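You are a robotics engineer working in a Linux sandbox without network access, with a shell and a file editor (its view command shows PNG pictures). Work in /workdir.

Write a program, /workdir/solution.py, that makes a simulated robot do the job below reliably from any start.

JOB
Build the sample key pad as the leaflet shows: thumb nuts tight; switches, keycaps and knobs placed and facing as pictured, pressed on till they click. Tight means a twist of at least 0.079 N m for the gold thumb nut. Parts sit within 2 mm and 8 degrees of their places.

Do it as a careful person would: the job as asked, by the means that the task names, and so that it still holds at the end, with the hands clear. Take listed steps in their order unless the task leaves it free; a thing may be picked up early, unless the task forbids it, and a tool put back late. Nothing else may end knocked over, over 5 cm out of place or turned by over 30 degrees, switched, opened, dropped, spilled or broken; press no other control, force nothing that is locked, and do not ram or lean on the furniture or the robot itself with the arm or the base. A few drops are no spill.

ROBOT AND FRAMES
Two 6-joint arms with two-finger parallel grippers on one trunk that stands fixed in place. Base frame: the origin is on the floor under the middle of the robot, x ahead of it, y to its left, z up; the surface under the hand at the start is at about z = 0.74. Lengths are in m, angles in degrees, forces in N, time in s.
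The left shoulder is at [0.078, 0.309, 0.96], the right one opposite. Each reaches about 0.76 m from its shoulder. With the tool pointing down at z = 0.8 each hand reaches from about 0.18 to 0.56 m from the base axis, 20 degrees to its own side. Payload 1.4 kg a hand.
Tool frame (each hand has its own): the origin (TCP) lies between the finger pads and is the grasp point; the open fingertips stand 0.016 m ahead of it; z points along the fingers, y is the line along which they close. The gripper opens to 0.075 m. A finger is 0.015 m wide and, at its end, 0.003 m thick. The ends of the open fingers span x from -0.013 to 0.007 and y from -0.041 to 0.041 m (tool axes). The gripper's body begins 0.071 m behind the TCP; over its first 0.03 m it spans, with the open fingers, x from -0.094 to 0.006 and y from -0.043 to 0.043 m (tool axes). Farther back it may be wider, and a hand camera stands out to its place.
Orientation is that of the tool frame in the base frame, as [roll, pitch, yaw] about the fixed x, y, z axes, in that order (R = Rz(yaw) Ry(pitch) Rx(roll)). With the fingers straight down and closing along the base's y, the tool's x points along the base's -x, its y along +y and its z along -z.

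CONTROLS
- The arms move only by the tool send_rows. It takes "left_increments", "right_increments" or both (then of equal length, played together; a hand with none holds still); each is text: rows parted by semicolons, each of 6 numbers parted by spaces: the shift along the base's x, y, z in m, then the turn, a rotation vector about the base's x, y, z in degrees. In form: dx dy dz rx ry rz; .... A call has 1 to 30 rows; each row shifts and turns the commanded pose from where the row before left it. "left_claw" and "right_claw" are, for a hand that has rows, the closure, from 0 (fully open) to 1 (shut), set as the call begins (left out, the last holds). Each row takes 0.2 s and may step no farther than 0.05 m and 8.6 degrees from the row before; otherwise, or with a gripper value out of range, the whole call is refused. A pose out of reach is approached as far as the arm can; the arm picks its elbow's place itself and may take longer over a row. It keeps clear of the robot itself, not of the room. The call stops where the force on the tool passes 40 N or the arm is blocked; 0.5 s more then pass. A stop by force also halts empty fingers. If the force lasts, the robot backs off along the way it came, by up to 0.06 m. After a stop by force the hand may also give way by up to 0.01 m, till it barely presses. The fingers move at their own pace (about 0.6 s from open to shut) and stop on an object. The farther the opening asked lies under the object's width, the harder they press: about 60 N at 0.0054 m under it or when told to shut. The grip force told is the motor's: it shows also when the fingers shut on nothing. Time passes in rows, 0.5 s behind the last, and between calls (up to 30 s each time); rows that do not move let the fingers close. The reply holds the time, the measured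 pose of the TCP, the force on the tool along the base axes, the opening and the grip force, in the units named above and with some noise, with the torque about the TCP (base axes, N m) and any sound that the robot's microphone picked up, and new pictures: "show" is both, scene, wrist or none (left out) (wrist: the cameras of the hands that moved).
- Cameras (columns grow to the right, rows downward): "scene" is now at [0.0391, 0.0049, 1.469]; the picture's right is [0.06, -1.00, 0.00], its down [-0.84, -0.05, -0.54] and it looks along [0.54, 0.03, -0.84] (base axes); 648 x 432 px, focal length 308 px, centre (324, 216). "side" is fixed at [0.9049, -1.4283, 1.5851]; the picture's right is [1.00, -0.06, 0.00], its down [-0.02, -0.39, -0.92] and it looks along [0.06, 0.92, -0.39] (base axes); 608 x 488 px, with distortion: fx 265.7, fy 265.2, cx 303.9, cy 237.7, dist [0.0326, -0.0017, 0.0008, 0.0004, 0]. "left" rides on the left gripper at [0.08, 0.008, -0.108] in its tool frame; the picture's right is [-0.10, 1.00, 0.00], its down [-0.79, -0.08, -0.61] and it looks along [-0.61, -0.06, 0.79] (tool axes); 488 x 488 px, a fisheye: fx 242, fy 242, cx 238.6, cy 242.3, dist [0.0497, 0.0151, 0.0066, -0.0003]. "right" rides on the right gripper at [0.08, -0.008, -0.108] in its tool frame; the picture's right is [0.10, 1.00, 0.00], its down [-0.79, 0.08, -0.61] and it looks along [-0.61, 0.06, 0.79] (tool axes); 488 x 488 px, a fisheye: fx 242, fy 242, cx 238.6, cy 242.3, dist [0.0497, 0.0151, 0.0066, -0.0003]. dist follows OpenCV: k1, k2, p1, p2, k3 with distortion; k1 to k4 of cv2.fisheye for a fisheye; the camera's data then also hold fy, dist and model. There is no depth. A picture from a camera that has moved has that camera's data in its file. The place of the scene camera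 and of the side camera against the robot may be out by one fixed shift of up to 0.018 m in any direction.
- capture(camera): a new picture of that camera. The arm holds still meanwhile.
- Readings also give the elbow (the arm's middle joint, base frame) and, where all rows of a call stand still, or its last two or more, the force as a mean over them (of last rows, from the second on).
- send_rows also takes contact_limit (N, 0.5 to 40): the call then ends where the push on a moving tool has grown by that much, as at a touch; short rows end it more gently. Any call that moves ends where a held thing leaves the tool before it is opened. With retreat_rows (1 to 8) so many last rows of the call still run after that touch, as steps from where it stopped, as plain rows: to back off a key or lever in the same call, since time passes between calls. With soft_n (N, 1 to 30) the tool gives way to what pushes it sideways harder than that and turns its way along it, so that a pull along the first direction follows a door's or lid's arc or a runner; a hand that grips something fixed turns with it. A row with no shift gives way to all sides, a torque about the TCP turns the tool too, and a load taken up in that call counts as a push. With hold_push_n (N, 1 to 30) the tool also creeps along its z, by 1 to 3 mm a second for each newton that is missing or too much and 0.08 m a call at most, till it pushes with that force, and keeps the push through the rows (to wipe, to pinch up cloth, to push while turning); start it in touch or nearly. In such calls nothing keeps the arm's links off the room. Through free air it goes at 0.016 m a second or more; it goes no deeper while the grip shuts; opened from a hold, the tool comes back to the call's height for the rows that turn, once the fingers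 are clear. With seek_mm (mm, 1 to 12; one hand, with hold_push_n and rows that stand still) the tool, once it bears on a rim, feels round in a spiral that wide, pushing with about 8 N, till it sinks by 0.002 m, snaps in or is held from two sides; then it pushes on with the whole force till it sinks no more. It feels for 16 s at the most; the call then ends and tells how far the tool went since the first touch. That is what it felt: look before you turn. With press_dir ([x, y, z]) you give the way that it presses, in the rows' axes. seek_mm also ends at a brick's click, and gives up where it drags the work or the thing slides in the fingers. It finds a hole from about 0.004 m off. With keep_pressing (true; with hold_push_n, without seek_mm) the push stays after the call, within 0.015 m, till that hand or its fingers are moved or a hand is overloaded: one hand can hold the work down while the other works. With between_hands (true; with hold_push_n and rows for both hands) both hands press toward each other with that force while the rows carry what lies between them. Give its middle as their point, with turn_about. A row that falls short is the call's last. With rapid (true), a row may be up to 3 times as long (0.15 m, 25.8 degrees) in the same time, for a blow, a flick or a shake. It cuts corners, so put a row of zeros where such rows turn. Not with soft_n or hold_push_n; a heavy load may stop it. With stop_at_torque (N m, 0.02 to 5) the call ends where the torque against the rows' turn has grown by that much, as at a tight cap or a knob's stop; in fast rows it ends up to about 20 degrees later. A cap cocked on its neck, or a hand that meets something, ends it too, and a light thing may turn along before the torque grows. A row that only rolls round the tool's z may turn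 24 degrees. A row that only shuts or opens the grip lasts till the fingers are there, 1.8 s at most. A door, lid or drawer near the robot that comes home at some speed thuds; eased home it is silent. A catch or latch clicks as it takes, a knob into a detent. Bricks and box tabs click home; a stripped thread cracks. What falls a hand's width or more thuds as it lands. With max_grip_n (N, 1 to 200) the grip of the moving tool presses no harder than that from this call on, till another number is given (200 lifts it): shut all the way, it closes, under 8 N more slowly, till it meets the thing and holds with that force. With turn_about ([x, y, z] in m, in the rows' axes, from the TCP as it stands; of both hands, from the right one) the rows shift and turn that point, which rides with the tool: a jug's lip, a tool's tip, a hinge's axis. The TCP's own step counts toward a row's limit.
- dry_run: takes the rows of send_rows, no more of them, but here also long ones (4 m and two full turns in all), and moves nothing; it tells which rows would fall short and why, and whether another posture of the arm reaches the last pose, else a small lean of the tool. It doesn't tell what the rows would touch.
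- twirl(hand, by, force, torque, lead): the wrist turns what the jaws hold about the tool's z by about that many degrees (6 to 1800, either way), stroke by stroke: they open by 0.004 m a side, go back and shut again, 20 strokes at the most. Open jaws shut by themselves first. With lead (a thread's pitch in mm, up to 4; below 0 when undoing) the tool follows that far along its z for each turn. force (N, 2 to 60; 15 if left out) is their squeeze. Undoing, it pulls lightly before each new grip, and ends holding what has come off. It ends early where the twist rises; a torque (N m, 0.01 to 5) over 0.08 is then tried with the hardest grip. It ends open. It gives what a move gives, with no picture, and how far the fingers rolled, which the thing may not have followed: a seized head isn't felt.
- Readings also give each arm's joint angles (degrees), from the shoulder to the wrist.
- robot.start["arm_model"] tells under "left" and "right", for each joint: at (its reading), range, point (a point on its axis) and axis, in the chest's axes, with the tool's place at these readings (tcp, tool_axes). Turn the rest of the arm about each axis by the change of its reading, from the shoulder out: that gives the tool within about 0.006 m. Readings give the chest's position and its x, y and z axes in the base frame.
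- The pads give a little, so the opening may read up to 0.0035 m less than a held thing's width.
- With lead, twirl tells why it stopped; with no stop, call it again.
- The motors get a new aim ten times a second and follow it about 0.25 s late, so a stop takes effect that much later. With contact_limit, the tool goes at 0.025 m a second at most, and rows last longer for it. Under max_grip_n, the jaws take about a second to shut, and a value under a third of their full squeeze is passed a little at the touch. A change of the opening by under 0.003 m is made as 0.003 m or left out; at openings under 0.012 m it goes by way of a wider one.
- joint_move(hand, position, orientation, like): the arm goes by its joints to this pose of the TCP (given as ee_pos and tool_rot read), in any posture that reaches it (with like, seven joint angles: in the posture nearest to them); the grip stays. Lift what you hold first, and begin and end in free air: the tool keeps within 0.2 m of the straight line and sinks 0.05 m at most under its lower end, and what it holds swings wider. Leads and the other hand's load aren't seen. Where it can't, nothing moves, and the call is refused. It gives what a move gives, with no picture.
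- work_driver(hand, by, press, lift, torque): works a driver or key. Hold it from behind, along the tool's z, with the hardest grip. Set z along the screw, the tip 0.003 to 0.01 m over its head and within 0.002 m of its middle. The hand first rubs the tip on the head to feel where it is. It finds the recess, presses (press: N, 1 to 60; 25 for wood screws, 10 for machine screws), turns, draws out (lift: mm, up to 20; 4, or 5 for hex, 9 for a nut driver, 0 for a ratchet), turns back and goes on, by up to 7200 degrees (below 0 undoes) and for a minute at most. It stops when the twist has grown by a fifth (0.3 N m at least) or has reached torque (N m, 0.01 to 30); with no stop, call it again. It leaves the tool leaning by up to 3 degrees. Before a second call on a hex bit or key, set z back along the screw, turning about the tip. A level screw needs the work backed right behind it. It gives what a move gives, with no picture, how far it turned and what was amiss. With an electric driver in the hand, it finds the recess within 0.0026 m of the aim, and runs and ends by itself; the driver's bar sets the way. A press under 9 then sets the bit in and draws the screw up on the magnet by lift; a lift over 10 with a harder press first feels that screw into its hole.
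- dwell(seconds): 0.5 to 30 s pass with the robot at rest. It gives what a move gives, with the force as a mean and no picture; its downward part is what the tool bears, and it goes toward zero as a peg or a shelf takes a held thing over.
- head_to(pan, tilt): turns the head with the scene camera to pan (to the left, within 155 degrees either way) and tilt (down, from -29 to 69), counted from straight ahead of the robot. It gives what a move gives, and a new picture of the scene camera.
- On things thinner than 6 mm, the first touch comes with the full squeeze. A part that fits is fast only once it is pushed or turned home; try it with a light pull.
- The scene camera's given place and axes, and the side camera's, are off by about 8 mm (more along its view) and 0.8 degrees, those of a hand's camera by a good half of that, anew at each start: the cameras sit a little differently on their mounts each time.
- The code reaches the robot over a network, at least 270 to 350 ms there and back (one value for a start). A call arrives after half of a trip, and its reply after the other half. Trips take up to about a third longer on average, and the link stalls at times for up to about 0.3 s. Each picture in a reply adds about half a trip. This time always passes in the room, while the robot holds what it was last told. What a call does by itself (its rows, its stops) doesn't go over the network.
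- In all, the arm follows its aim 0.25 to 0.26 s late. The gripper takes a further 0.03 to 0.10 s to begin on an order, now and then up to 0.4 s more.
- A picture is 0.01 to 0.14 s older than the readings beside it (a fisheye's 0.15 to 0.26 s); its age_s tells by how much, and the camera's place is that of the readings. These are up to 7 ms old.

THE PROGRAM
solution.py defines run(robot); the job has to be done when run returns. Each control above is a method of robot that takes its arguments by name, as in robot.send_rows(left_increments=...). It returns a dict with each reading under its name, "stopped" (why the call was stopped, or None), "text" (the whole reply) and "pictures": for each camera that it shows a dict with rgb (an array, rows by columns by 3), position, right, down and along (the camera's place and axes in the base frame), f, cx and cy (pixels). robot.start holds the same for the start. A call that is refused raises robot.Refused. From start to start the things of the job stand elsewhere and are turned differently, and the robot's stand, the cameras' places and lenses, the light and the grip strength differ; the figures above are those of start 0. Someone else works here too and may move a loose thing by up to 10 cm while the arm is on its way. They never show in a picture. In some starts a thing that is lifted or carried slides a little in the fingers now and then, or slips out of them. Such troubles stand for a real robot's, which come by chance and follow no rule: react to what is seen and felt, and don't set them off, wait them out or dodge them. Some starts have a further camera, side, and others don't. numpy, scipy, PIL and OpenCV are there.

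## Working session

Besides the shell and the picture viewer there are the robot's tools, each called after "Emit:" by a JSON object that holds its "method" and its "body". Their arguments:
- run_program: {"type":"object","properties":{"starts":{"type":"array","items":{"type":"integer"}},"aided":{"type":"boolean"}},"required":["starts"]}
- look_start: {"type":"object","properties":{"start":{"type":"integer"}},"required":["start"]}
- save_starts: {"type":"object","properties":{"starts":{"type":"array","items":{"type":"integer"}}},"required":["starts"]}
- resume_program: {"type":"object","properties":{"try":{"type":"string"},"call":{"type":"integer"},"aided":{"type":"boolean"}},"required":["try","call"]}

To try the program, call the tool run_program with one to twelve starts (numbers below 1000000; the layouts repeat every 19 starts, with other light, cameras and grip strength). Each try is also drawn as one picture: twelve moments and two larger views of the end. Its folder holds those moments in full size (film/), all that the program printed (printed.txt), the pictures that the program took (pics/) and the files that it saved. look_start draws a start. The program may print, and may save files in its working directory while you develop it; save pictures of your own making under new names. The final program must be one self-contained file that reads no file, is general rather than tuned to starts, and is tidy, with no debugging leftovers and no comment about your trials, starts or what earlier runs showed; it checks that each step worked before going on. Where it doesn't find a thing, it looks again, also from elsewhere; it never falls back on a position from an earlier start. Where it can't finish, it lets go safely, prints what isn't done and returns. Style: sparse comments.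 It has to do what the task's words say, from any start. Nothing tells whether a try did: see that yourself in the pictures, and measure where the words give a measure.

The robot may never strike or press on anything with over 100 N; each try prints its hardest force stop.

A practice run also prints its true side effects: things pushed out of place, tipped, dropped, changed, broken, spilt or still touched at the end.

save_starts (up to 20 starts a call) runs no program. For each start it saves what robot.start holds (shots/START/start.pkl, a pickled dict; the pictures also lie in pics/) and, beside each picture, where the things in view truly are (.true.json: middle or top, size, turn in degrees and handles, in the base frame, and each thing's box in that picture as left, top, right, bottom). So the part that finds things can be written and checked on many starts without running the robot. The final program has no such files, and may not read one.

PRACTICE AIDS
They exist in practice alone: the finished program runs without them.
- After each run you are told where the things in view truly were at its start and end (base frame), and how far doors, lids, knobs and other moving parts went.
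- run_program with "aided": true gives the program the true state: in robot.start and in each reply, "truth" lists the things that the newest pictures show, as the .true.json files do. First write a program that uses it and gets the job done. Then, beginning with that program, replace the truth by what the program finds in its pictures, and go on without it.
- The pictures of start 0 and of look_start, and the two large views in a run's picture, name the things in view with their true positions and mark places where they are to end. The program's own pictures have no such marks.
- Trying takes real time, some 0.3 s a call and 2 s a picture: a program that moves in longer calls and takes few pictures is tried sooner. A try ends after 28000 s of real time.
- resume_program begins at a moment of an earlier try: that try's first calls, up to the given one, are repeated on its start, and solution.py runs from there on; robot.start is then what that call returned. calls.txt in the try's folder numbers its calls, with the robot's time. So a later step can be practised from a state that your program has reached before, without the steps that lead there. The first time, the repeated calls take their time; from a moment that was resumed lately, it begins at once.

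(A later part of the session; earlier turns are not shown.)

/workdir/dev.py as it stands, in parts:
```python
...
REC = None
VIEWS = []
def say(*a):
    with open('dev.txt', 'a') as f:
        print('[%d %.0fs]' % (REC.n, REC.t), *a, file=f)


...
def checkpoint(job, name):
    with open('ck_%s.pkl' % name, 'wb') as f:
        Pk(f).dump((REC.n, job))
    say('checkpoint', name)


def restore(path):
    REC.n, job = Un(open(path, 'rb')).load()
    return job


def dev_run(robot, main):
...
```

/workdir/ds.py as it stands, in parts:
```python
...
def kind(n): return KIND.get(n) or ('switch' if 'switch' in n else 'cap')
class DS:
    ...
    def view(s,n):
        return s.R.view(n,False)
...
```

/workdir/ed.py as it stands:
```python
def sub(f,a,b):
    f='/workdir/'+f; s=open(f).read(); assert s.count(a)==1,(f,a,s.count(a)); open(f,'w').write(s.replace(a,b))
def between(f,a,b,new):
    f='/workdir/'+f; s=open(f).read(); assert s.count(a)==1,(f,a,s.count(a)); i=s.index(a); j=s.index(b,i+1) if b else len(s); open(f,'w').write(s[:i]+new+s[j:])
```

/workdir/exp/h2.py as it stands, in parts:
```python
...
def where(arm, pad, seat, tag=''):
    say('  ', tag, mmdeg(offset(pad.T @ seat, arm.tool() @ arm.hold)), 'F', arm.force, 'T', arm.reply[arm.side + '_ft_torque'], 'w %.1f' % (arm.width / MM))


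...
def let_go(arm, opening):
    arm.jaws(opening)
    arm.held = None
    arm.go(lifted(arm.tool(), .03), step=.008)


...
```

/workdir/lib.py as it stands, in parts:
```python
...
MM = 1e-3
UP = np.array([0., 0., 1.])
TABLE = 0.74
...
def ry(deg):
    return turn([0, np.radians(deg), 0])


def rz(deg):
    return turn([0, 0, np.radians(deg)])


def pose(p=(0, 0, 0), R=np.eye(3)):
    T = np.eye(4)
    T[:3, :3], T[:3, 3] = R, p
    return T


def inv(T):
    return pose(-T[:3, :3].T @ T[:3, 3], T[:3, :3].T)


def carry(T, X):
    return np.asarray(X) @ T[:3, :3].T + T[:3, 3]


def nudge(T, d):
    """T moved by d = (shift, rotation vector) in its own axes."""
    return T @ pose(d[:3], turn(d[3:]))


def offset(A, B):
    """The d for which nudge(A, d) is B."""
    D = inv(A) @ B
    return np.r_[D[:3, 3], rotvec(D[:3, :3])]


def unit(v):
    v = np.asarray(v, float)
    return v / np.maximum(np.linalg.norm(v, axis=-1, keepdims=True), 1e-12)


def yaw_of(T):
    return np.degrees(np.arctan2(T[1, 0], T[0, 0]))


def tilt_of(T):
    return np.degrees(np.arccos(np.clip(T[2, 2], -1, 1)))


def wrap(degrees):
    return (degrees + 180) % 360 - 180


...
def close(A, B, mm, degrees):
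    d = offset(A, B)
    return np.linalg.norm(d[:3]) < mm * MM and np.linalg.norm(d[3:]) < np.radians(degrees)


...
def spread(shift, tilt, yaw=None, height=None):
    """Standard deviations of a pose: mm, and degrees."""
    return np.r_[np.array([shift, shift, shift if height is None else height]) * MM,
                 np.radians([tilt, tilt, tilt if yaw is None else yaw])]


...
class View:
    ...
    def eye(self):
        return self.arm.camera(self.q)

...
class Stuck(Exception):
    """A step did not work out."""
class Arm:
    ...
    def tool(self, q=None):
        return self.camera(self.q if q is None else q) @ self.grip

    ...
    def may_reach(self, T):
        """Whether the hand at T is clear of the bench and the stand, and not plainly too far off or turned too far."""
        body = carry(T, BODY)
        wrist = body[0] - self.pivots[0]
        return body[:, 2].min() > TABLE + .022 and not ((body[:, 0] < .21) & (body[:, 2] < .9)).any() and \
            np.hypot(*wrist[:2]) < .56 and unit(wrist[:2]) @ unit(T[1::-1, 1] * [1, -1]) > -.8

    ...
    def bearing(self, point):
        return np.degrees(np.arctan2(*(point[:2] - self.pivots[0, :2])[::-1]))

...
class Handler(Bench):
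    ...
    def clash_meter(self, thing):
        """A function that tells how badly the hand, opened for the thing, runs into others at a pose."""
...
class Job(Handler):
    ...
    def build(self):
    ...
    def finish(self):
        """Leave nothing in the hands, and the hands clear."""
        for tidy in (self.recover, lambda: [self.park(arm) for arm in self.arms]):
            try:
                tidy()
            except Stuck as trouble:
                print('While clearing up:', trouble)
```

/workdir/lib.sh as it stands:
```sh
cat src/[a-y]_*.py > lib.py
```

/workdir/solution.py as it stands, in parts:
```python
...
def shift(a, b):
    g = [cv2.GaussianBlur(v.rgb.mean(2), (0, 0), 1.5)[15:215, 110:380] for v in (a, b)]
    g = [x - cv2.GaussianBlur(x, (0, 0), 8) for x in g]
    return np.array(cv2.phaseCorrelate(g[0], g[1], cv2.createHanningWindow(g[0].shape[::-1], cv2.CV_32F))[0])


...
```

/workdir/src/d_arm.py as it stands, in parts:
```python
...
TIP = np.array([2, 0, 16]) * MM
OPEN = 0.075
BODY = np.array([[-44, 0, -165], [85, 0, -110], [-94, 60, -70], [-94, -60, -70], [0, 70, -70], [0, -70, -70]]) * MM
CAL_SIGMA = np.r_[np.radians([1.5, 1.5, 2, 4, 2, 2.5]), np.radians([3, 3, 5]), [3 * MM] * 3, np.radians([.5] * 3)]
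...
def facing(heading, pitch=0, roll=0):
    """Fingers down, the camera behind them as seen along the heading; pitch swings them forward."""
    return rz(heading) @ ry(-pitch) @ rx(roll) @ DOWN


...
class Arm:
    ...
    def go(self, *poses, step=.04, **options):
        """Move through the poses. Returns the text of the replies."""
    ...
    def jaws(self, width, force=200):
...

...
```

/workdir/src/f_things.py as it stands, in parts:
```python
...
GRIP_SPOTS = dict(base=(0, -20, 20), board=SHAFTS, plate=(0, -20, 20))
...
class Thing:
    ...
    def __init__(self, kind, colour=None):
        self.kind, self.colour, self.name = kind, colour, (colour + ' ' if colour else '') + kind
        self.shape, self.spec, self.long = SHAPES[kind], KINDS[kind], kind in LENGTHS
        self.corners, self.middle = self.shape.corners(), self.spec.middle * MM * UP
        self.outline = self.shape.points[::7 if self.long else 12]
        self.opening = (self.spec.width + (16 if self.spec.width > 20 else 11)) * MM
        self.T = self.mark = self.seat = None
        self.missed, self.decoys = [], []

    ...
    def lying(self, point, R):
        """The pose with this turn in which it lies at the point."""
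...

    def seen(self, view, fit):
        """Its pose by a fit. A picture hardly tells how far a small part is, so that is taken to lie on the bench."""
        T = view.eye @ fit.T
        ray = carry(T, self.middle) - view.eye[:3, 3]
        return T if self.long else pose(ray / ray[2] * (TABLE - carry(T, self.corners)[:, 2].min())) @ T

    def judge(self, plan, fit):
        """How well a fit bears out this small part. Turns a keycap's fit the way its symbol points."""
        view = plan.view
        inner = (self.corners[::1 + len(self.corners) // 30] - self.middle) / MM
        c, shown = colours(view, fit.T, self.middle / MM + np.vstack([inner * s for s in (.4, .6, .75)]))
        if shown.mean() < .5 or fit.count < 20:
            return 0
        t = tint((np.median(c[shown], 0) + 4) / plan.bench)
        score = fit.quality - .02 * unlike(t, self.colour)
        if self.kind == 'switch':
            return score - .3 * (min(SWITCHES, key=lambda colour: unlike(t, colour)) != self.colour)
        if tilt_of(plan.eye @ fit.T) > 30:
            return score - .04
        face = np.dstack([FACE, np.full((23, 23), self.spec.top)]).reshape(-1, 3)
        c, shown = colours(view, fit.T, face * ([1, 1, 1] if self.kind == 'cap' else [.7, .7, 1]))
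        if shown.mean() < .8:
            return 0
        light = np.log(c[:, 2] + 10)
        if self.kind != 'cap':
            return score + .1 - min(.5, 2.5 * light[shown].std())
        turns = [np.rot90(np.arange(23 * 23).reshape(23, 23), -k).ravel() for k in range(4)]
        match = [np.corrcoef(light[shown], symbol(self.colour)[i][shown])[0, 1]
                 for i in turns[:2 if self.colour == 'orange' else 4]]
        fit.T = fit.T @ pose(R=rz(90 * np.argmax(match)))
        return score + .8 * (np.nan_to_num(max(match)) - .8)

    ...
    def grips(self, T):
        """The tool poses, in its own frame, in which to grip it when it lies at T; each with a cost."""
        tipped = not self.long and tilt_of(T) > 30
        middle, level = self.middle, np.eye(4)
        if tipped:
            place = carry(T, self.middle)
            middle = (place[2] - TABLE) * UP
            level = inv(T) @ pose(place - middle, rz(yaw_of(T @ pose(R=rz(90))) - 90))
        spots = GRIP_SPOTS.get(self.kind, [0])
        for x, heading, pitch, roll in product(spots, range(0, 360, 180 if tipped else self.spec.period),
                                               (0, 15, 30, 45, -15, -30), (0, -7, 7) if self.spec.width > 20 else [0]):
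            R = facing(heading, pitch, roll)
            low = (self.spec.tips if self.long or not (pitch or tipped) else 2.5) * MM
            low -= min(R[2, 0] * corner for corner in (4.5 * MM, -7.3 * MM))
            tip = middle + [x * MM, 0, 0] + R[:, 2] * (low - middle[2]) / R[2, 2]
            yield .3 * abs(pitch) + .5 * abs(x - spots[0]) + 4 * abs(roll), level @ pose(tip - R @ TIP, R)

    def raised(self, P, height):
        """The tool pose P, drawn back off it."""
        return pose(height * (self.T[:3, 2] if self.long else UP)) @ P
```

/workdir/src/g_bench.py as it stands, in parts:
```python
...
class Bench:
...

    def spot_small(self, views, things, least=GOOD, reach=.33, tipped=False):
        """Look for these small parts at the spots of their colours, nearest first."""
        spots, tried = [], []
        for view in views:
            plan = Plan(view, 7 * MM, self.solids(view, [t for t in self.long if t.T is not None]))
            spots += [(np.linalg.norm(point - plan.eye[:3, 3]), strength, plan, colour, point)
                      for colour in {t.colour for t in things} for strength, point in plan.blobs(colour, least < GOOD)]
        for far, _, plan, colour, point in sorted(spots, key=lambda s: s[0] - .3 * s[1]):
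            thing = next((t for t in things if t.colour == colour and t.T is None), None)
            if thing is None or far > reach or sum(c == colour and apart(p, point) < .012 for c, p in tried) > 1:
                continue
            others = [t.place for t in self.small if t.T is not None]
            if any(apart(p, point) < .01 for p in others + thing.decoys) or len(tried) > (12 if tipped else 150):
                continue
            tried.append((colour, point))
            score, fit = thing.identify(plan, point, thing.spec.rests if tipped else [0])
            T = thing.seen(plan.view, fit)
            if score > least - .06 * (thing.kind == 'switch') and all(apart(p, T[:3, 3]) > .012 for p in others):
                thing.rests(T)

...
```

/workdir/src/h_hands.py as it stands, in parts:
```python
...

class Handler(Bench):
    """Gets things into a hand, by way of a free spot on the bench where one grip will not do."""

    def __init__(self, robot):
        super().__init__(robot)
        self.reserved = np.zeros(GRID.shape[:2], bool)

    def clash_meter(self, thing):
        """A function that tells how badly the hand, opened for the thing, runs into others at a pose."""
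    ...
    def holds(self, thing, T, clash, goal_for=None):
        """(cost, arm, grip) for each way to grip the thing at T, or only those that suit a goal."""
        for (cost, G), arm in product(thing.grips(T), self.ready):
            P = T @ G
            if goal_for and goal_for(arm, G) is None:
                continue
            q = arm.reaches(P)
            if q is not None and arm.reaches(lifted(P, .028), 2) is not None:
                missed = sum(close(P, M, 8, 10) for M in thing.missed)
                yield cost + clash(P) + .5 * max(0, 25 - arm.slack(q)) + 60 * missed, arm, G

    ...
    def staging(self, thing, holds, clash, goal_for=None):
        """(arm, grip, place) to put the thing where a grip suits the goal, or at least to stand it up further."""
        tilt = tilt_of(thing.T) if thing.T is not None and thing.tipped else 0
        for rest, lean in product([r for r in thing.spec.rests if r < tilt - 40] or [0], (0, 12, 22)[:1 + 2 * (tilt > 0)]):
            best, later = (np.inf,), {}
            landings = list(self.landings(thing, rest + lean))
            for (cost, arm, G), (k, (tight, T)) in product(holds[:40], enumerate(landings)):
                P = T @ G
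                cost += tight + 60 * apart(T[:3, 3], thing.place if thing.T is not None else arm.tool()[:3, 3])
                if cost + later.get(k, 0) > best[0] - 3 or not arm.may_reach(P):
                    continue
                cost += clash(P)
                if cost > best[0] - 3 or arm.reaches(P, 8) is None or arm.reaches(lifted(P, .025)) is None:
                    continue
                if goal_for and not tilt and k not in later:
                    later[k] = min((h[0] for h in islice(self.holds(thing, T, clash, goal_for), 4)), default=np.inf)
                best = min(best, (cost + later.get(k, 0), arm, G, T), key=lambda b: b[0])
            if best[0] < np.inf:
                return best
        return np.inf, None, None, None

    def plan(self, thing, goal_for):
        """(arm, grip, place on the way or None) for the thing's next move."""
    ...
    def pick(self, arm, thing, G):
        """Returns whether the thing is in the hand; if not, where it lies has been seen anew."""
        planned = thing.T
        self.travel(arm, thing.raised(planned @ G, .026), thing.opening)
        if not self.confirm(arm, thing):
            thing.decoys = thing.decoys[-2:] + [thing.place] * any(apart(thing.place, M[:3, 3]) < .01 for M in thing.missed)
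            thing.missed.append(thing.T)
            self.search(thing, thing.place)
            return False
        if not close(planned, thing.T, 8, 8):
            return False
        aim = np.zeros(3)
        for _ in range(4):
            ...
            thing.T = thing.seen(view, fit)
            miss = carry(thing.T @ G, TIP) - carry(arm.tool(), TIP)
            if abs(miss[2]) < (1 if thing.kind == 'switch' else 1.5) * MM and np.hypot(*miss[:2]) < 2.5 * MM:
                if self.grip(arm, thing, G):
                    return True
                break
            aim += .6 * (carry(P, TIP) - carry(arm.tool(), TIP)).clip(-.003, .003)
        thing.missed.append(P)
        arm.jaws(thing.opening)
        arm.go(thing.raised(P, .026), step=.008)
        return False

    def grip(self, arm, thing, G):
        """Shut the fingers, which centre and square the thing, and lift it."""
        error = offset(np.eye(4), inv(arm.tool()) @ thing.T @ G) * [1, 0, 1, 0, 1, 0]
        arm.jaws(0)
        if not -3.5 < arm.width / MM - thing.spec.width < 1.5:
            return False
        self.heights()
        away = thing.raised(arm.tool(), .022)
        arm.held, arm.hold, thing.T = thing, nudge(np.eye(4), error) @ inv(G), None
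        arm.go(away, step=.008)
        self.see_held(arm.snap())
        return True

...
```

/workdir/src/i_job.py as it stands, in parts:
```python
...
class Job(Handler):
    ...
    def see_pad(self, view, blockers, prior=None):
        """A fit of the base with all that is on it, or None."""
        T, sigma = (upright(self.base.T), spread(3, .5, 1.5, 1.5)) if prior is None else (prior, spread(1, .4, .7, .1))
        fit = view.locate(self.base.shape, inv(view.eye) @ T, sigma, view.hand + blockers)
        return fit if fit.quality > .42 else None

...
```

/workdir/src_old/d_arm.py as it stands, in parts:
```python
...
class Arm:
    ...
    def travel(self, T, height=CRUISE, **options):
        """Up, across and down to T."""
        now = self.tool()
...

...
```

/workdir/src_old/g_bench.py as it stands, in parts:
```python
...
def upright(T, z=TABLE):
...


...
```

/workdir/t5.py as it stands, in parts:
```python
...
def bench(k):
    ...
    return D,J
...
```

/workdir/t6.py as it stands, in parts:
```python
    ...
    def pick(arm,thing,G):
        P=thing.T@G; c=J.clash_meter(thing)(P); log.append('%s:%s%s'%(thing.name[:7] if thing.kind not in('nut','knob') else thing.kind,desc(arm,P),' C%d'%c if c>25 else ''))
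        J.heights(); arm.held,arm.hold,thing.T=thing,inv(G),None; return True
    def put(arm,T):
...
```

```bash
cd /workdir && export OMP_NUM_THREADS=1 OPENBLAS_NUM_THREADS=1 && python3 - <<'E'
from ed import *
f='src/d_arm.py'
sub(f,"[-94, 60, -70], [-94, -60, -70]","[-94, 45, -70], [-94, -45, -70]")
sub(f,"""        return body[:, 2].min() > TABLE + .022 and not ((body[:, 0] < .21) & (body[:, 2] < .9)).any() and \\
""","""        at_stand = (body[:, 0] < np.where(BODY[:, 0] > 0, .21, .195)) & (body[:, 2] < .9)
        return body[:, 2].min() > TABLE + .021 and not at_stand.any() and \\
""")
f='src/f_things.py'
between(f,"    def seen(self","    def judge(",'''    def seen(self, view, fit):
        """Its pose by a fit. A picture hardly tells how far off a small part is, but that lies on the bench."""
        T = view.eye @ fit.T
        ray = unit(carry(T, self.middle) - view.eye[:3, 3])
        low = TABLE - carry(T, self.corners)[:, 2].min()
        return T if self.long else pose(ray * low * ray[2] / (ray[2] ** 2 + .06)) @ T

''')
sub(f,"if tilt_of(plan.eye @ fit.T) > 30:","if tilt_of(plan.eye @ fit.T) > 30 or unit(inv(fit.T)[:3, 3])[2] < .42:")
between(f,"        spots = GRIP_SPOTS.get","    def raised(",'''        spots, wide = GRIP_SPOTS.get(self.kind, [0]), self.spec.width > 20
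        for x, heading, pitch, roll in product(spots, range(0, 360, 180 if tipped else self.spec.period),
                                               (0, 15, 30, 42, 50, -15, -30), (0, -7, 7) if wide else [0]):
            for twist in (0, -15, 15, -30, 30) if self.kind in ('switch', 'cap') and pitch > 40 and not tipped else [0]:
                R = facing(heading + twist, pitch, roll)
                low = (self.spec.tips if self.long or not (pitch or tipped) else 2.5) * MM
                low -= min(R[2, 0] * corner for corner in (4.5 * MM, -7.3 * MM))
                tip = middle + [x * MM, 0, 0] + R[:, 2] * (low - middle[2]) / R[2, 2]
                cost = .3 * abs(pitch) + 20 * (pitch > 45) + .5 * abs(x - spots[0]) + 4 * abs(roll) + abs(twist)
                yield cost, level @ pose(tip - R @ TIP, R)

    def squared(self, G):
        """The grip G once the shutting fingers have turned the part square to them."""
        askew = np.degrees(np.arctan2(G[1, 1], G[0, 1]))
        return pose(R=rz(round(askew / self.spec.period) * self.spec.period - askew)) @ G if self.spec.period == 90 else G

''')
sub(f,"self.opening = (self.spec.width + (16 if self.spec.width > 20 else 11)) * MM","self.opening = (self.spec.width + (16 if self.spec.width > 20 else 12)) * MM")
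f='src/h_hands.py'
sub(f,"                P = T @ G\n                cost += tight","                P = T @ thing.squared(G)\n                cost += tight")
sub(f,'''                if goal_for and not tilt and k not in later:
                    later[k] = min((h[0] for h in islice(self.holds(thing, T, clash, goal_for), 4)), default=np.inf)
''','''                then = rights if rest else None if tilt else goal_for
                if then and k not in later:
                    there = thing.lying(carry(T, thing.middle) * [1, 1, 0] + TABLE * UP, T[:3, :3] @ ry(-lean))
                    later[k] = min((h[0] for h in islice(self.holds(thing, there, clash, then), 4)), default=np.inf)
''')
sub(f,'''class Handler(''','''def rights(arm, G):
    """True if a tipped part in this grip can be stood up without the hand meeting the bench, else None."""
    return carry(G, BODY)[:, 2].min() > 0 or None


class Handler(''')
sub(f,"nudge(np.eye(4), error) @ inv(G), None","nudge(np.eye(4), error) @ inv(thing.squared(G)), None")
sub(f,'''        self.travel(arm, thing.raised(planned @ G, .026), thing.opening)
''','''        opening = thing.opening + .006 * (not close(G, thing.squared(G), 9, 5))
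        self.travel(arm, thing.raised(planned @ G, .026), opening)
''')
sub(f,"        arm.jaws(thing.opening)\n        arm.go(thing.raised(P","        arm.jaws(opening)\n        arm.go(thing.raised(P")
E
sh lib.sh; sed -i 's/inv(G),None; return True/inv(thing.squared(G)),None; return True/; s/or .p45. in l/or "p50" in l or "yel" in l and k==8 or "blue" in l and k==15/; s/ or l\[:4\] in(.base.,.boar.,.plat.)//' t6.py
(timeout 570 python3 t6.py 0 1 2 3 4 5 6 7 8 9 >o1.txt 2>&1 & timeout 570 python3 t6.py 10 11 12 13 14 15 16 17 18 >o2.txt 2>&1; wait); cat o1.txt o2.txt | sed 's/plate:[^;]*;\?//'
```

```text
0 moves 22 6s max 1s  yellow :r sw9 p50>(0.42,-0.15); white c:l sw-1 p50>(0.45,0.15)
1 moves 17 5s max 1s 
2 moves 25 9s max 2s 
3 moves 22 7s max 1s 
4 moves 19 6s max 1s 
5 moves 20 6s max 1s 
6 moves 18 6s max 1s 
7 moves 22 7s max 1s nut:l sw-2 p50>(0.45,0.02); yellow :r sw13 p50>(0.50,-0.18)
8 moves 21 7s max 1s yellow :r sw-125 p30>(0.44,0.15); yellow :l sw79 p30>(0.45,0.15); yellow :l sw80 p0
9 moves 18 6s max 1s 
10 moves 19 6s max 1s 
11 moves 19 6s max 1s 
12 moves 22 6s max 1s 
13 moves 20 5s max 1s 
14 moves 20 7s max 1s 
15 moves 21 7s max 1s  blue sw:r sw-38 p15>(0.48,-0.17); blue sw:r sw-17 p0
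16 moves 18 5s max 1s  !!! no hand can get at the white cap
17 moves 20 7s max 1s 
18 moves 19 6s max 1s 
```

```bash
cd /workdir && export OMP_NUM_THREADS=1 OPENBLAS_NUM_THREADS=1 && sed -i 's/np.hypot(\*wrist\[:2\]) < .56/np.hypot(*wrist[:2]) < .615/' src/d_arm.py && sh lib.sh && python3 t6.py 16 | sed 's/plate:[^;]*;\?//' && cat > exp/trace.py <<'E'


def mmdeg(d):
    return np.r_[d[:3] / MM, np.degrees(d[3:])].round(1)


def trace(cls, name, after=None, before=None):
    old = getattr(cls, name)

    def new(self, *a, **k):
        b = before(self, *a, **k) if before else None
        r = old(self, *a, **k)
        if after:
            after(self, r, b, *a, **k)
        return r
    setattr(cls, name, new)


def desc(arm, P):
    h = yaw_of(P @ pose(R=rz(90))) - 90
    return '%s at %s swing %d tilt %d' % (arm.side, (P[:3, 3] / MM).round(), wrap(h - arm.bearing(P[:3, 3])), np.degrees(np.arccos(-P[2, 2])))


def true_of(thing):
    key = {'base': 'pad base', 'board': 'pad board', 'plate': 'switch plate'}.get(thing.kind) or thing.colour
    ts = [t for t in REC.truth or [] if key in t['name'] and (thing.long or thing.kind.replace('cap', 'keycap') in t['name'])]
    return [(t['centre'], t['yaw'], t['tilt']) for t in ts]


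trace(Job, 'step', before=lambda s, *a: say('=== STEP', *a))
trace(Job, 'get_bearings', lambda s, r, b, arm: say('bearings', arm.side, np.degrees(arm.cal[:6]), 'missing', [t.name for t in s.long + s.small if t.T is None and t.seat is None],
                                                    'sightings', len(s.calibration.sightings), 'misfit', np.percentile(s.calibration.misfit, [50, 90])))
trace(Job, 'site', lambda s, r, b: say('site', r[0][:2, 3], yaw_of(r[0]), [t.name for t in r[1]]))
trace(Job, 'plan', lambda s, r, b, t, g: say('plan', t.name, 'tilt %d' % tilt_of(t.T), desc(r[0], t.T @ r[1]), 'clash %d' % s.clash_meter(t)(t.T @ r[1]), 'direct' if r[2] is None else 'via ' + desc(r[0], r[2] @ r[1])))
trace(Job, 'confirm', lambda s, r, b, arm, t: say('  confirm', t.name, r, 'pics', REC.n - b[1], 'q %.2f' % VIEWS[-1]['fits'][-1][3], 'moved', mmdeg(offset(b[0], t.T))), lambda s, arm, t: (t.T, REC.n))
trace(Job, 'grip', before=lambda s, arm, t, G: say('  grip miss', ((carry(t.T @ G, TIP) - carry(arm.tool(), TIP)) / MM).round(1), 'q %.2f' % VIEWS[-1]['fits'][-1][3]),
      after=lambda s, r, b, arm, t, G: say('  grip', r, 'w %.1f' % (arm.width / MM), *(['off', mmdeg(offset(np.eye(4), arm.hold @ t.squared(G)))] if r else [])))
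trace(Job, 'see_held', lambda s, r, b, v: say('    held q', ['%.2f' % f[3] for f in v.fits[-2:]], mmdeg(offset(b, v.arm.hold))), lambda s, v: v.arm.hold)
trace(Job, 'see_pad', lambda s, r, b, v, *a: say('    pad', r and ('q %.2f' % r.quality, mmdeg(offset(s.base.T, v.eye @ r.T)))))
trace(Job, 'sight', lambda s, r, b, arm, seat, **k: say('  sight', k, 'layer', mmdeg(offset(s.base.T @ seat, r))[[0, 1, 5]], 'part', mmdeg(offset(r, arm.tool() @ arm.hold))))
trace(Job, 'peck', lambda s, r, b, arm, T, shift, rim, *a: say('  peck aim', shift.round(1), 'landed', r[0].round(1), 'over rim %.1f' % (r[1] - rim), 'Fz %.1f' % arm.force[2]))
trace(Arm, 'press', lambda s, r, b, p, f: say('  press', f, 'Fz %.1f' % s.force[2], 'moved', ((s.tool() - b)[:3, 3] / MM).round(1)), lambda s, *a: s.tool())
trace(Arm, 'spin', lambda s, r, b, st, ax, a0, a1, *a, **k: a1 < a0 and say('  spin %d %d' % (a0, a1), 'lag %.1f' % np.degrees(s.command[5] - s.q[5]), 'Tz', s.reply[s.side + '_ft_torque'][2], 'w %.1f' % (s.width / MM), 'at', ((s.tool() - st)[:3, 3] / MM).round(1)))
trace(Job, 'put', lambda s, r, b, arm, T: say('  put', b.name, mmdeg(offset(T, b.T))), lambda s, arm, T: arm.held)
trace(Job, 'search', lambda s, r, b, t, *a: say('  found', t.name, t.place, 'tilt %d' % tilt_of(t.T), true_of(t)), lambda s, t, *a: say('  SEARCH', t.name))
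trace(Job, 'check', lambda s, r, b, arm, t, seat: say('  checked', t.name, 'q %.2f' % VIEWS[-1]['fits'][-1][3], mmdeg(offset(*VIEWS[-1]['fits'][-1][1:3])), true_of(t), true_of(s.base)))
_init = Stuck.__init__
Stuck.__init__ = lambda s, m: (_init(s, m), say('  STUCK', m))[0]
_recover = Job.recover
LAST = [None]


def recover(self):
    if len(self.steps) != LAST[0]:
        LAST[0] = len(self.steps)
        checkpoint(self, '%02d' % (17 - len(self.steps)))
        if 17 - len(self.steps) >= UNTIL:
            raise KeyboardInterrupt
    _recover(self)


Job.recover = recover


def main(robot):
    job = restore(RESUME) if RESUME else Job(robot)
    try:
        try:
            job.build()
        except (Stuck, robot.Refused) as trouble:
            print('Stopped:', trouble, job.steps[0])
            say('STOPPED', trouble)
        job.finish()
    except KeyboardInterrupt:
        pass


def run(robot):
    dev_run(robot, main)
E
cat > mk.sh <<'E'
#!/bin/sh
# mk.sh UNTIL [run/ck_NN] [extra.py]: dev build that stops before step UNTIL (0..16; 99 = all)
sh lib.sh
{ cat lib.py dev.py exp/trace.py; echo "UNTIL = $1"; if [ -n "$2" ]; then echo "RESUME = '/workdir/runs/$2.pkl'"; else echo "RESUME = None"; fi; [ -n "$3" ] && cat "$3"; } > solution.py
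python3 -m py_compile solution.py
E
sed -i 's/17 - len(self.steps)/15 - len(self.steps)/g' exp/trace.py; sh mk.sh 3
```

```text
16 moves 19 8s max 1s  white c:r sw11 p50>(0.50,-0.15)
```

Emit:
{"method": "run_program", "body": {"starts": [0], "aided": true}}

```text
start 0: the program ran to its end; ended at 294 s after 142 calls; force stops 0; side effects: none; picture: runs/034_start0/film.png
truly, at the start (base frame, m): key pad base middle [0.454, 0.014, 0.755], turned -9.0 degrees; key pad board middle [0.417, 0.297, 0.752], turned -115.0 degrees; switch plate middle [0.582, 0.289, 0.758], turned -89.0 degrees; gold thumb nut middle [0.418, -0.159, 0.747], turned 106.0 degrees; plain silver knob middle [0.54, -0.168, 0.748], turned -33.0 degrees; gold thumb nut middle [0.605, -0.203, 0.747], turned -24.0 degrees; plain silver knob middle [0.396, -0.222, 0.748], turned -45.0 degrees; red key switch middle [0.69, -0.264, 0.748], turned -80.0 degrees; brown key switch middle [0.584, -0.06, 0.748], turned 172.0 degrees; blue key switch middle [0.351, -0.207, 0.748], turned 69.0 degrees; yellow key switch middle [0.682, -0.153, 0.748], turned 113.0 degrees; white back keycap middle [0.667, 0.056, 0.745], turned 68.0 degrees; green play keycap middle [0.518, 0.192, 0.745], turned -55.0 degrees; orange pause keycap middle [0.607, 0.101, 0.745], turned -157.0 degrees; grey skip keycap middle [0.485, -0.274, 0.745], turned 59.0 degrees; corroded grey battery middle [0.61, -0.46, 0.766], turned -90.0 degrees
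truly, at the end (base frame, m): key pad base middle [0.302, -0.003, 0.755], turned -90.0 degrees; key pad board middle [0.302, -0.003, 0.766], turned -90.0 degrees; switch plate middle [0.302, -0.002, 0.76], turned -90.0 degrees; gold thumb nut middle [0.418, -0.159, 0.747], turned 106.0 degrees; plain silver knob middle [0.54, -0.168, 0.748], turned -33.0 degrees; gold thumb nut middle [0.605, -0.203, 0.747], turned -24.0 degrees; plain silver knob middle [0.396, -0.222, 0.748], turned -45.0 degrees; red key switch middle [0.69, -0.264, 0.748], turned -80.0 degrees; brown key switch middle [0.584, -0.06, 0.748], turned 172.0 degrees; blue key switch middle [0.351, -0.207, 0.748], turned 69.0 degrees; yellow key switch middle [0.682, -0.153, 0.748], turned 113.0 degrees; white back keycap middle [0.667, 0.056, 0.745], turned 68.0 degrees; green play keycap middle [0.518, 0.192, 0.745], turned -55.0 degrees; orange pause keycap middle [0.607, 0.101, 0.745], turned -157.0 degrees; grey skip keycap middle [0.485, -0.274, 0.745], turned 59.0 degrees; battery cover middle [0.495, -0.665, 0.82], turned -90.0 degrees
calls 142 pictures 70 sim 293.4 real 377
```

```bash
cd /workdir && cat $(ls -d runs/* | tail -1)/dev.txt | cut -c1-220
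```

```text
[44 81s] bearings left [ 0.04 -0.49 -0.31 -1.84  2.18 -1.74] missing ['white cap', 'grey cap', 'red switch', 'blue switch', 'yellow switch', 'gold nut', 'silver knob'] sightings 34 misfit [ 5.42 16.26]
[44 81s] checkpoint 00
[44 81s] === STEP base None 0
[44 81s] site [0.32 0.  ] -90.0 []
[44 81s] plan base tilt 0 left at [464.  21. 760.] swing 25 tilt 14 clash 0 direct
[46 107s]   confirm base True pics 1 q 0.77 moved [ 1.6  1.6 -0.1 -0.1  0.3  0.2]
[50 113s]   grip miss [-0.8 -0.5 -0.4] q 0.81
[53 117s]     held q ['0.77', '0.77'] [ 0.2  0.1  0.3  0.3 -0.2 -0.1]
[53 117s]   grip True w 48.8 off [ 0.5  0.  -0.  -0.3  0.   0.2]
[55 124s]     held q ['0.75', '0.75'] [ 0.  -0.  -0.2  0.   0.  -0. ]
[60 131s]   confirm base True pics 1 q 0.77 moved [-1.   1.   3.2 -0.4  0.2  0.2]
[60 131s]   put base [-3.2  0.   1.2 -0.4  0.2  0.3]
[60 131s] checkpoint 01
[60 131s] === STEP board None 0
[91 182s] bearings right [ 0.42 -0.37  0.35 -2.69  0.67  3.44] missing ['white cap', 'red switch', 'yellow switch'] sightings 65 misfit [ 4.34 15.16]
[91 182s] plan board tilt 1 left at [417. 274. 761.] swing -21 tilt 1 clash 0 direct
[94 204s]   confirm board True pics 1 q 0.74 moved [ 0.3  0.2 -0.2  0.7 -0.1 -0.3]
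[96 208s]   grip miss [ 0.  -0.7 -0.3] q 0.73
[99 212s]     held q ['0.70', '0.70'] [-0.1  0.4  0.  -0.3 -0.  -0.3]
[99 212s]   grip True w 11.0 off [-0.7  0.1  0.3  0.   0.6  0.3]
[101 216s]     held q ['0.77', '0.77'] [-0.  -0.1 -0.1  0.2 -0.2 -0.1]
[101 216s]     pad ('q 0.78', array([ 0.2, -1. ,  0.8, -0.1,  0.3, -0.1]))
[101 216s]   sight {} layer [0. 0. 0.] part [-0.5 44.1 28.4  0.2 -0.6 -0.1]
[103 222s]   peck aim [0. 0. 0.] landed [-0.6  0.  -0.1] over rim -7.1 Fz 0.1
[105 224s]     held q ['0.71', '0.71'] [ 0.1  0.1 -0.  -0.3 -0.1  0.1]
[109 229s]     pad ('q 0.50', array([-0.4,  0.8,  0.6,  1.3, -0.4, -0.1]))
[109 229s]   checked board q 0.74 [ 0.  -0.4 -0.3 -1.1  0.3  0.1] [([0.302, -0.002, 0.766], -90.0, 0)] [([0.302, -0.003, 0.755], -90.0, 0)]
[109 229s] checkpoint 02
[109 229s] === STEP plate None 0
[109 229s] plan plate tilt 0 left at [591. 291. 772.] swing -87 tilt 6 clash 45 direct
[112 238s]   confirm plate True pics 1 q 0.83 moved [-1.2 -0.  -0.2 -0.2  0.2 -0. ]
[116 245s]   grip miss [1.7 0.5 1.2] q 0.80
[119 249s]     held q ['0.83', '0.83'] [ 0.   0.1  0.  -0.1  0.1 -0.1]
[119 249s]   grip True w 45.2 off [ 0.4  0.2 -1.   0.1  0.1  0.1]
[121 254s]     held q ['0.81', '0.81'] [ 0.  -0.  -0.1  0.  -0.  -0. ]
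[121 254s]     pad ('q 0.74', array([ 0. ,  0.7,  0.1,  2.7,  0.8, -0.1]))
[122 254s]     held q ['0.81', '0.81'] [0.  0.  0.  0.1 0.  0. ]
[122 254s]     pad ('q 0.72', array([ 0. ,  0. ,  0.1, -0.1, -0.1,  0. ]))
[122 254s]   sight {} layer [0. 0. 0.] part [-0.  45.1 22.7 -2.9 -0.5  0.1]
[124 260s]   peck aim [0. 0. 0.] landed [0.2 0.6 0. ] over rim -0.2 Fz 4.8
[125 263s]   peck aim [-0.4 -0.6 -0.1] landed [-0.1 -0.2 -0. ] over rim -0.0 Fz 4.9
[126 266s]   peck aim [-0.5 -0.6 -0.1] landed [-1.2 -0.3 -0. ] over rim -0.0 Fz 5.2
[127 268s]   peck aim [ 0.7 -0.8 -0.1] landed [ 0.7 -0.8 -0.1] over rim -0.1 Fz 5.7
[128 271s]   peck aim [0.4 0.  0. ] landed [0.5 0.5 0.1] over rim -0.4 Fz 5.6
[131 275s]     held q ['0.81', '0.81'] [ 0.   0.  -0.1  0.  -0.3 -0. ]
[131 275s]     pad ('q 0.70', array([-1.2,  0.3, -0.3, -2.6, -0.7,  0.2]))
[132 275s]     held q ['0.81', '0.81'] [-0.  0.  0. -0. -0.  0.]
[132 275s]     pad ('q 0.73', array([-0.2, -0. ,  0.3, -0.2, -0. , -0.1]))
[132 275s]   sight {} layer [0. 0. 0.] part [-0.5 41.7 28.1  2.8  0.6 -0.4]
[134 281s]   peck aim [-0.4 -0.4 -0.1] landed [-1.  -0.5 -0.2] over rim -0.2 Fz 4.6
[135 283s]   peck aim [ 1.6 -0.3 -0.1] landed [ 1.4 -0.  -0. ] over rim -1.4 Fz 2.1
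[136 286s]   peck aim [-0.2  0.6 -0.3] landed [-0.1  1.2 -0.3] over rim -8.3 Fz 0.8
[138 288s]     held q ['0.84', '0.84'] [-0.1  0.   0.2 -0.1  0.6  0.1]
[142 293s]     pad ('q 0.81', array([ 1.1, -0.5,  0.3, -0.4,  0.2, -0.3]))
[142 293s]   checked plate q 0.82 [-0.3  0.6  0.8  0.1 -0.1 -0.1] [([0.302, -0.002, 0.76], -90.0, 0)] [([0.302, -0.003, 0.755], -90.0, 0)]
[142 293s] checkpoint 03
```

```bash
cd /workdir && python3 - <<'E'
from ed import *
sub('src/i_job.py','''        T, sigma = (upright(self.base.T), spread(3, .5, 1.5, 1.5)) if prior is None else (prior, spread(1, .4, .7, .1))
''','''        T, sigma = (upright(self.base.T), spread(3, .3, 1.5, 1.5)) if prior is None else (prior, spread(1, .2, .7, .05))
        sigma[3] /= 6  # so narrow a thing shows little of its roll
''')
sub('src/g_bench.py','reach=.33','reach=.38')
E
sh mk.sh 5 034_start0/ck_03
```

```text
(no output)
```

Emit:
{"method": "resume_program", "body": {"try": "034_start0", "call": 142, "aided": true}}

```text
start 0: the program ran to its end; ended at 622 s after 120 calls; force stops 0; side effects: none; picture: runs/035_start0/film.png
truly, at the start (base frame, m): key pad base middle [0.454, 0.014, 0.755], turned -9.0 degrees; key pad board middle [0.417, 0.297, 0.752], turned -115.0 degrees; switch plate middle [0.582, 0.289, 0.758], turned -89.0 degrees; gold thumb nut middle [0.418, -0.159, 0.747], turned 106.0 degrees; plain silver knob middle [0.54, -0.168, 0.748], turned -33.0 degrees; gold thumb nut middle [0.605, -0.203, 0.747], turned -24.0 degrees; plain silver knob middle [0.396, -0.222, 0.748], turned -45.0 degrees; red key switch middle [0.69, -0.264, 0.748], turned -80.0 degrees; brown key switch middle [0.584, -0.06, 0.748], turned 172.0 degrees; blue key switch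 middle [0.351, -0.207, 0.748], turned 69.0 degrees; yellow key switch middle [0.682, -0.153, 0.748], turned 113.0 degrees; white back keycap middle [0.667, 0.056, 0.745], turned 68.0 degrees; green play keycap middle [0.518, 0.192, 0.745], turned -55.0 degrees; orange pause keycap middle [0.607, 0.101, 0.745], turned -157.0 degrees; grey skip keycap middle [0.485, -0.274, 0.745], turned 59.0 degrees; corroded grey battery middle [0.61, -0.46, 0.766], turned -90.0 degrees
truly, at the end (base frame, m): key pad base middle [0.301, -0.005, 0.755], turned -89.0 degrees; key pad board middle [0.3, -0.005, 0.766], turned -89.0 degrees; switch plate middle [0.3, -0.004, 0.76], turned -89.0 degrees; gold thumb nut middle [0.299, 0.08, 0.77], turned -115.0 degrees; plain silver knob middle [0.54, -0.168, 0.748], turned -33.0 degrees; gold thumb nut middle [0.302, -0.09, 0.77], turned 102.0 degrees; plain silver knob middle [0.396, -0.222, 0.748], turned -45.0 degrees; red key switch middle [0.69, -0.264, 0.748], turned -80.0 degrees; brown key switch middle [0.584, -0.06, 0.748], turned 172.0 degrees; blue key switch middle [0.351, -0.207, 0.748], turned 69.0 degrees; yellow key switch middle [0.682, -0.153, 0.748], turned 113.0 degrees; white back keycap middle [0.667, 0.056, 0.745], turned 68.0 degrees; green play keycap middle [0.518, 0.192, 0.745], turned -55.0 degrees; orange pause keycap middle [0.607, 0.101, 0.745], turned -157.0 degrees
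calls 262 pictures 24 sim 620.8 real 583
```

```bash
cd /workdir && cat $(ls -d runs/* | tail -1)/dev.txt | cut -c1-220
```

```text
[142 0s] checkpoint 03
[142 0s] === STEP nut gold -85
[142 0s] plan gold nut tilt 0 right at [ 429. -155.  760.] swing -15 tilt 0 clash 0 direct
[146 304s]   confirm gold nut True pics 2 q 0.79 moved [-0.4  0.1  0.2  0.   0.  -5.1]
[148 309s]   grip miss [ 1.7 -1.6 -0.6] q 0.59
[151 312s]     held q ['0.48', '0.57'] [ 0.1  0.1 -0.1 -0.1  0.  -0. ]
[151 312s]   grip True w 12.5 off [-1.8  0.1  0.7  0.1  0.1 -0. ]
[154 322s]     held q ['0.68', '0.73'] [ 0.1 -0.  -0.2  0.  -0.1 -0. ]
[154 322s]     pad ('q 0.73', array([-0.4, -0.5,  0.4,  0. , -0.2,  0.1]))
[154 322s]   sight {} layer [0.1 0.3 0.1] part [-1.8 -3.1 26.8 -1.  -0.2 -0.1]
[155 326s]   peck aim [-4.3 -1.2  0. ] landed [-5.  -0.3  0.2] over rim 0.0 Fz 8.1
[156 326s]     held q ['0.55', '0.56'] [ 0.1 -0.1 -0.1  0.   0.  -0. ]
[156 326s]     pad ('q 0.70', array([ 1.5,  1.3, -0.7, -0. , -0. , -0.3]))
[156 326s]     pad ('q 0.67', array([-0.3,  0.3,  0.6, -0. ,  0.2, -0.1]))
[156 326s]   sight {'touching': True} layer [-0.1  0.1  0. ] part [-2.5 -1.2  7.2  0.4  0.5  0.5]
[157 329s]   peck aim [-0. -0.  0.] landed [ 0.8 -0.1 -0.1] over rim -2.9 Fz 5.2
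[158 336s]   spin 0 -211 lag 0.7 Tz 0.01 w 12.5 at [ 0.6  0.4 -0.2]
[162 347s]   spin -3 -211 lag 0.3 Tz 0.02 w 13.2 at [ 0.3  1.  -3.1]
[164 355s]   spin -3 -211 lag 0.5 Tz 0.01 w 13.2 at [ 0.8 -0.1 -2.5]
[166 363s]   spin -3 -211 lag 0.5 Tz 0.03 w 13.2 at [-0.2  0.7 -1.8]
[168 372s]   spin -3 -211 lag 0.4 Tz 0.02 w 13.2 at [ 0.3  0.4 -2.8]
[170 380s]   spin -3 -211 lag 0.7 Tz 0.01 w 13.2 at [-0.4  0.9 -1.9]
[172 388s]   spin -3 -211 lag 0.4 Tz 0.07 w 13.5 at [-0.2  0.7 -3.4]
[174 396s]   spin -3 -211 lag 0.5 Tz 0.04 w 13.5 at [ 0.2 -0.1 -4.3]
[176 404s]   spin -3 -211 lag 0.4 Tz 0.01 w 13.5 at [ 0.3 -0.8 -4.3]
[178 413s]   spin -3 -211 lag 0.4 Tz 0.03 w 13.5 at [-0.4  0.5 -1.6]
[180 421s]   spin -3 -211 lag 0.4 Tz 0.05 w 13.5 at [-0.6 -0.3 -3.8]
[183 427s]   spin -3 -7 lag 1.0 Tz 0.03 w 12.7 at [-1.5 -1.  -3. ]
[184 428s]   spin -7 -11 lag 1.3 Tz 0.05 w 12.7 at [-1.2 -1.7 -3. ]
[185 430s]   spin -11 -15 lag 1.1 Tz 0.13 w 12.7 at [-1.8 -1.1 -2.8]
[186 432s]   spin -15 -19 lag 1.2 Tz 0.03 w 12.7 at [-1.1 -1.6 -2.9]
[187 433s]   spin -19 -23 lag 1.2 Tz 0.1 w 12.7 at [-1.6 -1.6 -2.9]
[188 435s]   spin -23 -27 lag 1.5 Tz 0.09 w 12.7 at [-1.6 -2.5 -2.9]
[192 439s]     pad ('q 0.76', array([ 0.1, -2.7,  1.4,  0.1,  0.2,  1.3]))
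[192 439s]   checked gold nut q 0.82 [-0.2  0.1 -0.4  1.   0.6  0.1] [([0.299, 0.081, 0.77], -115.0, 0), ([0.605, -0.203, 0.747], -24.0, 0)] [([0.301, -0.004, 0.755], -89.0, 0)]
[192 439s] checkpoint 04
[192 439s] === STEP nut gold 85
[192 439s] plan gold nut tilt 0 right at [ 610. -200.  760.] swing 0 tilt 29 clash 0 via right at [ 427. -152.  760.] swing -21 tilt 29
[194 446s]   confirm gold nut True pics 1 q 0.80 moved [-1.1 -1.9 -0.1 -0.1  0.2 -1.2]
[196 450s]   grip miss [0.2 0.2 0.5] q 0.74
[199 453s]     held q ['0.69', '0.70'] [ 0.4 -0.3 -0.1 -0.1  0.1  0. ]
[199 453s]   grip True w 12.7 off [-0.7 -0.3  0.   0.1 -0.3 -0. ]
[201 458s]     held q ['0.79', '0.79'] [ 0.1  0.1 -0.1 -0.  -0.  -0. ]
[209 466s]   confirm gold nut False pics 4 q 0.91 moved [ 2.1  0.7  0.1 -0.2  0.9  4.7]
[209 466s]   SEARCH gold nut
[212 472s]   found gold nut [ 0.44 -0.15  0.75] tilt 0 [([0.299, 0.081, 0.77], -115.0, 0), ([0.425, -0.155, 0.747], -34.0, 0)]
[212 472s]   put gold nut [ 3.6 -0.5  0.  -0.1 -0.   1.7]
[212 472s] plan gold nut tilt 0 right at [ 438. -152.  761.] swing -19 tilt 0 clash 0 direct
[214 477s]   confirm gold nut True pics 1 q 0.83 moved [-0.7 -0.1 -0.   0.1  0.   0.9]
[218 483s]   grip miss [-1.3  0.  -0.5] q 0.78
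[221 487s]     held q ['0.69', '0.71'] [ 0.2 -0.1 -0.1  0.4 -0.1  0. ]
[221 487s]   grip True w 12.7 off [ 1.2 -0.2  0.6 -0.4 -0.1 -0. ]
[224 496s]     held q ['0.77', '0.81'] [-0.   0.2 -0.2 -0.1  0.  -0. ]
[224 496s]     pad ('q 0.66', array([ 2.3, -2.3, -0.1,  0.1, -0.2,  1.3]))
[224 496s]   sight {} layer [-0.  -0.2  0. ] part [ 2.2 -0.2 21.2 -0.2 -0.5 -1.1]
[225 500s]   peck aim [-3.9 -2.3  0. ] landed [-4.1 -1.9  0.2] over rim -0.6 Fz 10.6
[226 500s]     held q ['0.57', '0.58'] [ 0.1 -0.1 -0.1  0.   0.3  0. ]
[226 500s]     pad ('q 0.66', array([ 1.1,  1.9, -0.7, -0. ,  0.1, -0.4]))
[226 500s]     pad ('q 0.66', array([ 0.1,  0.1,  0.2, -0. , -0.1,  0.1]))
[226 500s]   sight {'touching': True} layer [-0.3 -0.3  0.1] part [-2.1 -2.3  7.2  0.2  0.4  0.5]
[227 503s]   peck aim [-0. -0.  0.] landed [ 1.4  1.3 -0.2] over rim -0.3 Fz 10.2
[228 506s]   peck aim [-0.8 -0.9  0. ] landed [-0.3 -0.6  0.1] over rim -0.6 Fz 9.1
[229 509s]   peck aim [-0.6 -0.3  0. ] landed [-0.6 -1.7  0.1] over rim -0.1 Fz 11.5
[230 512s]   peck aim [-0.3  0.8  0. ] landed [-0.6 -0.9  0.1] over rim -0.3 Fz 10.9
[231 515s]   peck aim [0.  1.6 0. ] landed [1.3 2.6 0.2] over rim -0.2 Fz 10.3
[232 518s]   peck aim [-0.6  0.6  0. ] landed [ 0.1  0.4 -0. ] over rim -3.1 Fz 8.6
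[233 524s]   spin 0 -214 lag 0.2 Tz 0.07 w 12.7 at [ 3.8 -3.6 -0.8]
[237 535s]   spin -6 -214 lag 0.2 Tz 0.05 w 13.5 at [ 2.8 -2.8 -2.1]
[239 544s]   spin -6 -214 lag 0.3 Tz 0.05 w 13.5 at [ 3.3 -4.  -1.3]
[241 552s]   spin -6 -214 lag 0.4 Tz 0.03 w 13.5 at [ 3.  -2.8 -1.7]
[243 560s]   spin -6 -214 lag 0.4 Tz 0.01 w 13.5 at [ 3.  -2.7 -1.1]
[245 569s]   spin -6 -214 lag 0.6 Tz 0.03 w 13.5 at [ 3.4 -4.  -0.8]
[247 577s]   spin -6 -214 lag 0.6 Tz 0.01 w 13.5 at [ 3.  -3.9 -1.9]
[249 585s]   spin -6 -214 lag 0.4 Tz 0.05 w 13.2 at [ 2.8 -3.4 -1.2]
[251 593s]   spin -6 -214 lag 0.4 Tz 0.03 w 13.2 at [ 2.6 -3.5 -0.3]
[253 602s]   spin -6 -214 lag 0.6 Tz 0.06 w 13.2 at [ 3.7 -3.6 -1.7]
[255 610s]   spin -6 -214 lag 0.6 Tz 0.02 w 13.5 at [ 3.9 -4.8 -0.6]
[258 616s]   spin -6 -10 lag 1.4 Tz 0.08 w 12.5 at [-0.3 -0.1 -0.3]
[262 621s]     pad ('q 0.67', array([ 0.4, -1.1,  1.3,  0. , -0. ,  0.1]))
[262 621s]   checked gold nut q 0.76 [ 0.1 -0.5 -0.3 -0.2 -0.1 -0.2] [([0.299, 0.08, 0.77], -115.0, 0), ([0.302, -0.09, 0.77], 102.0, 0)] [([0.301, -0.005, 0.755], -89.0, 0)]
[262 621s] checkpoint 05
```

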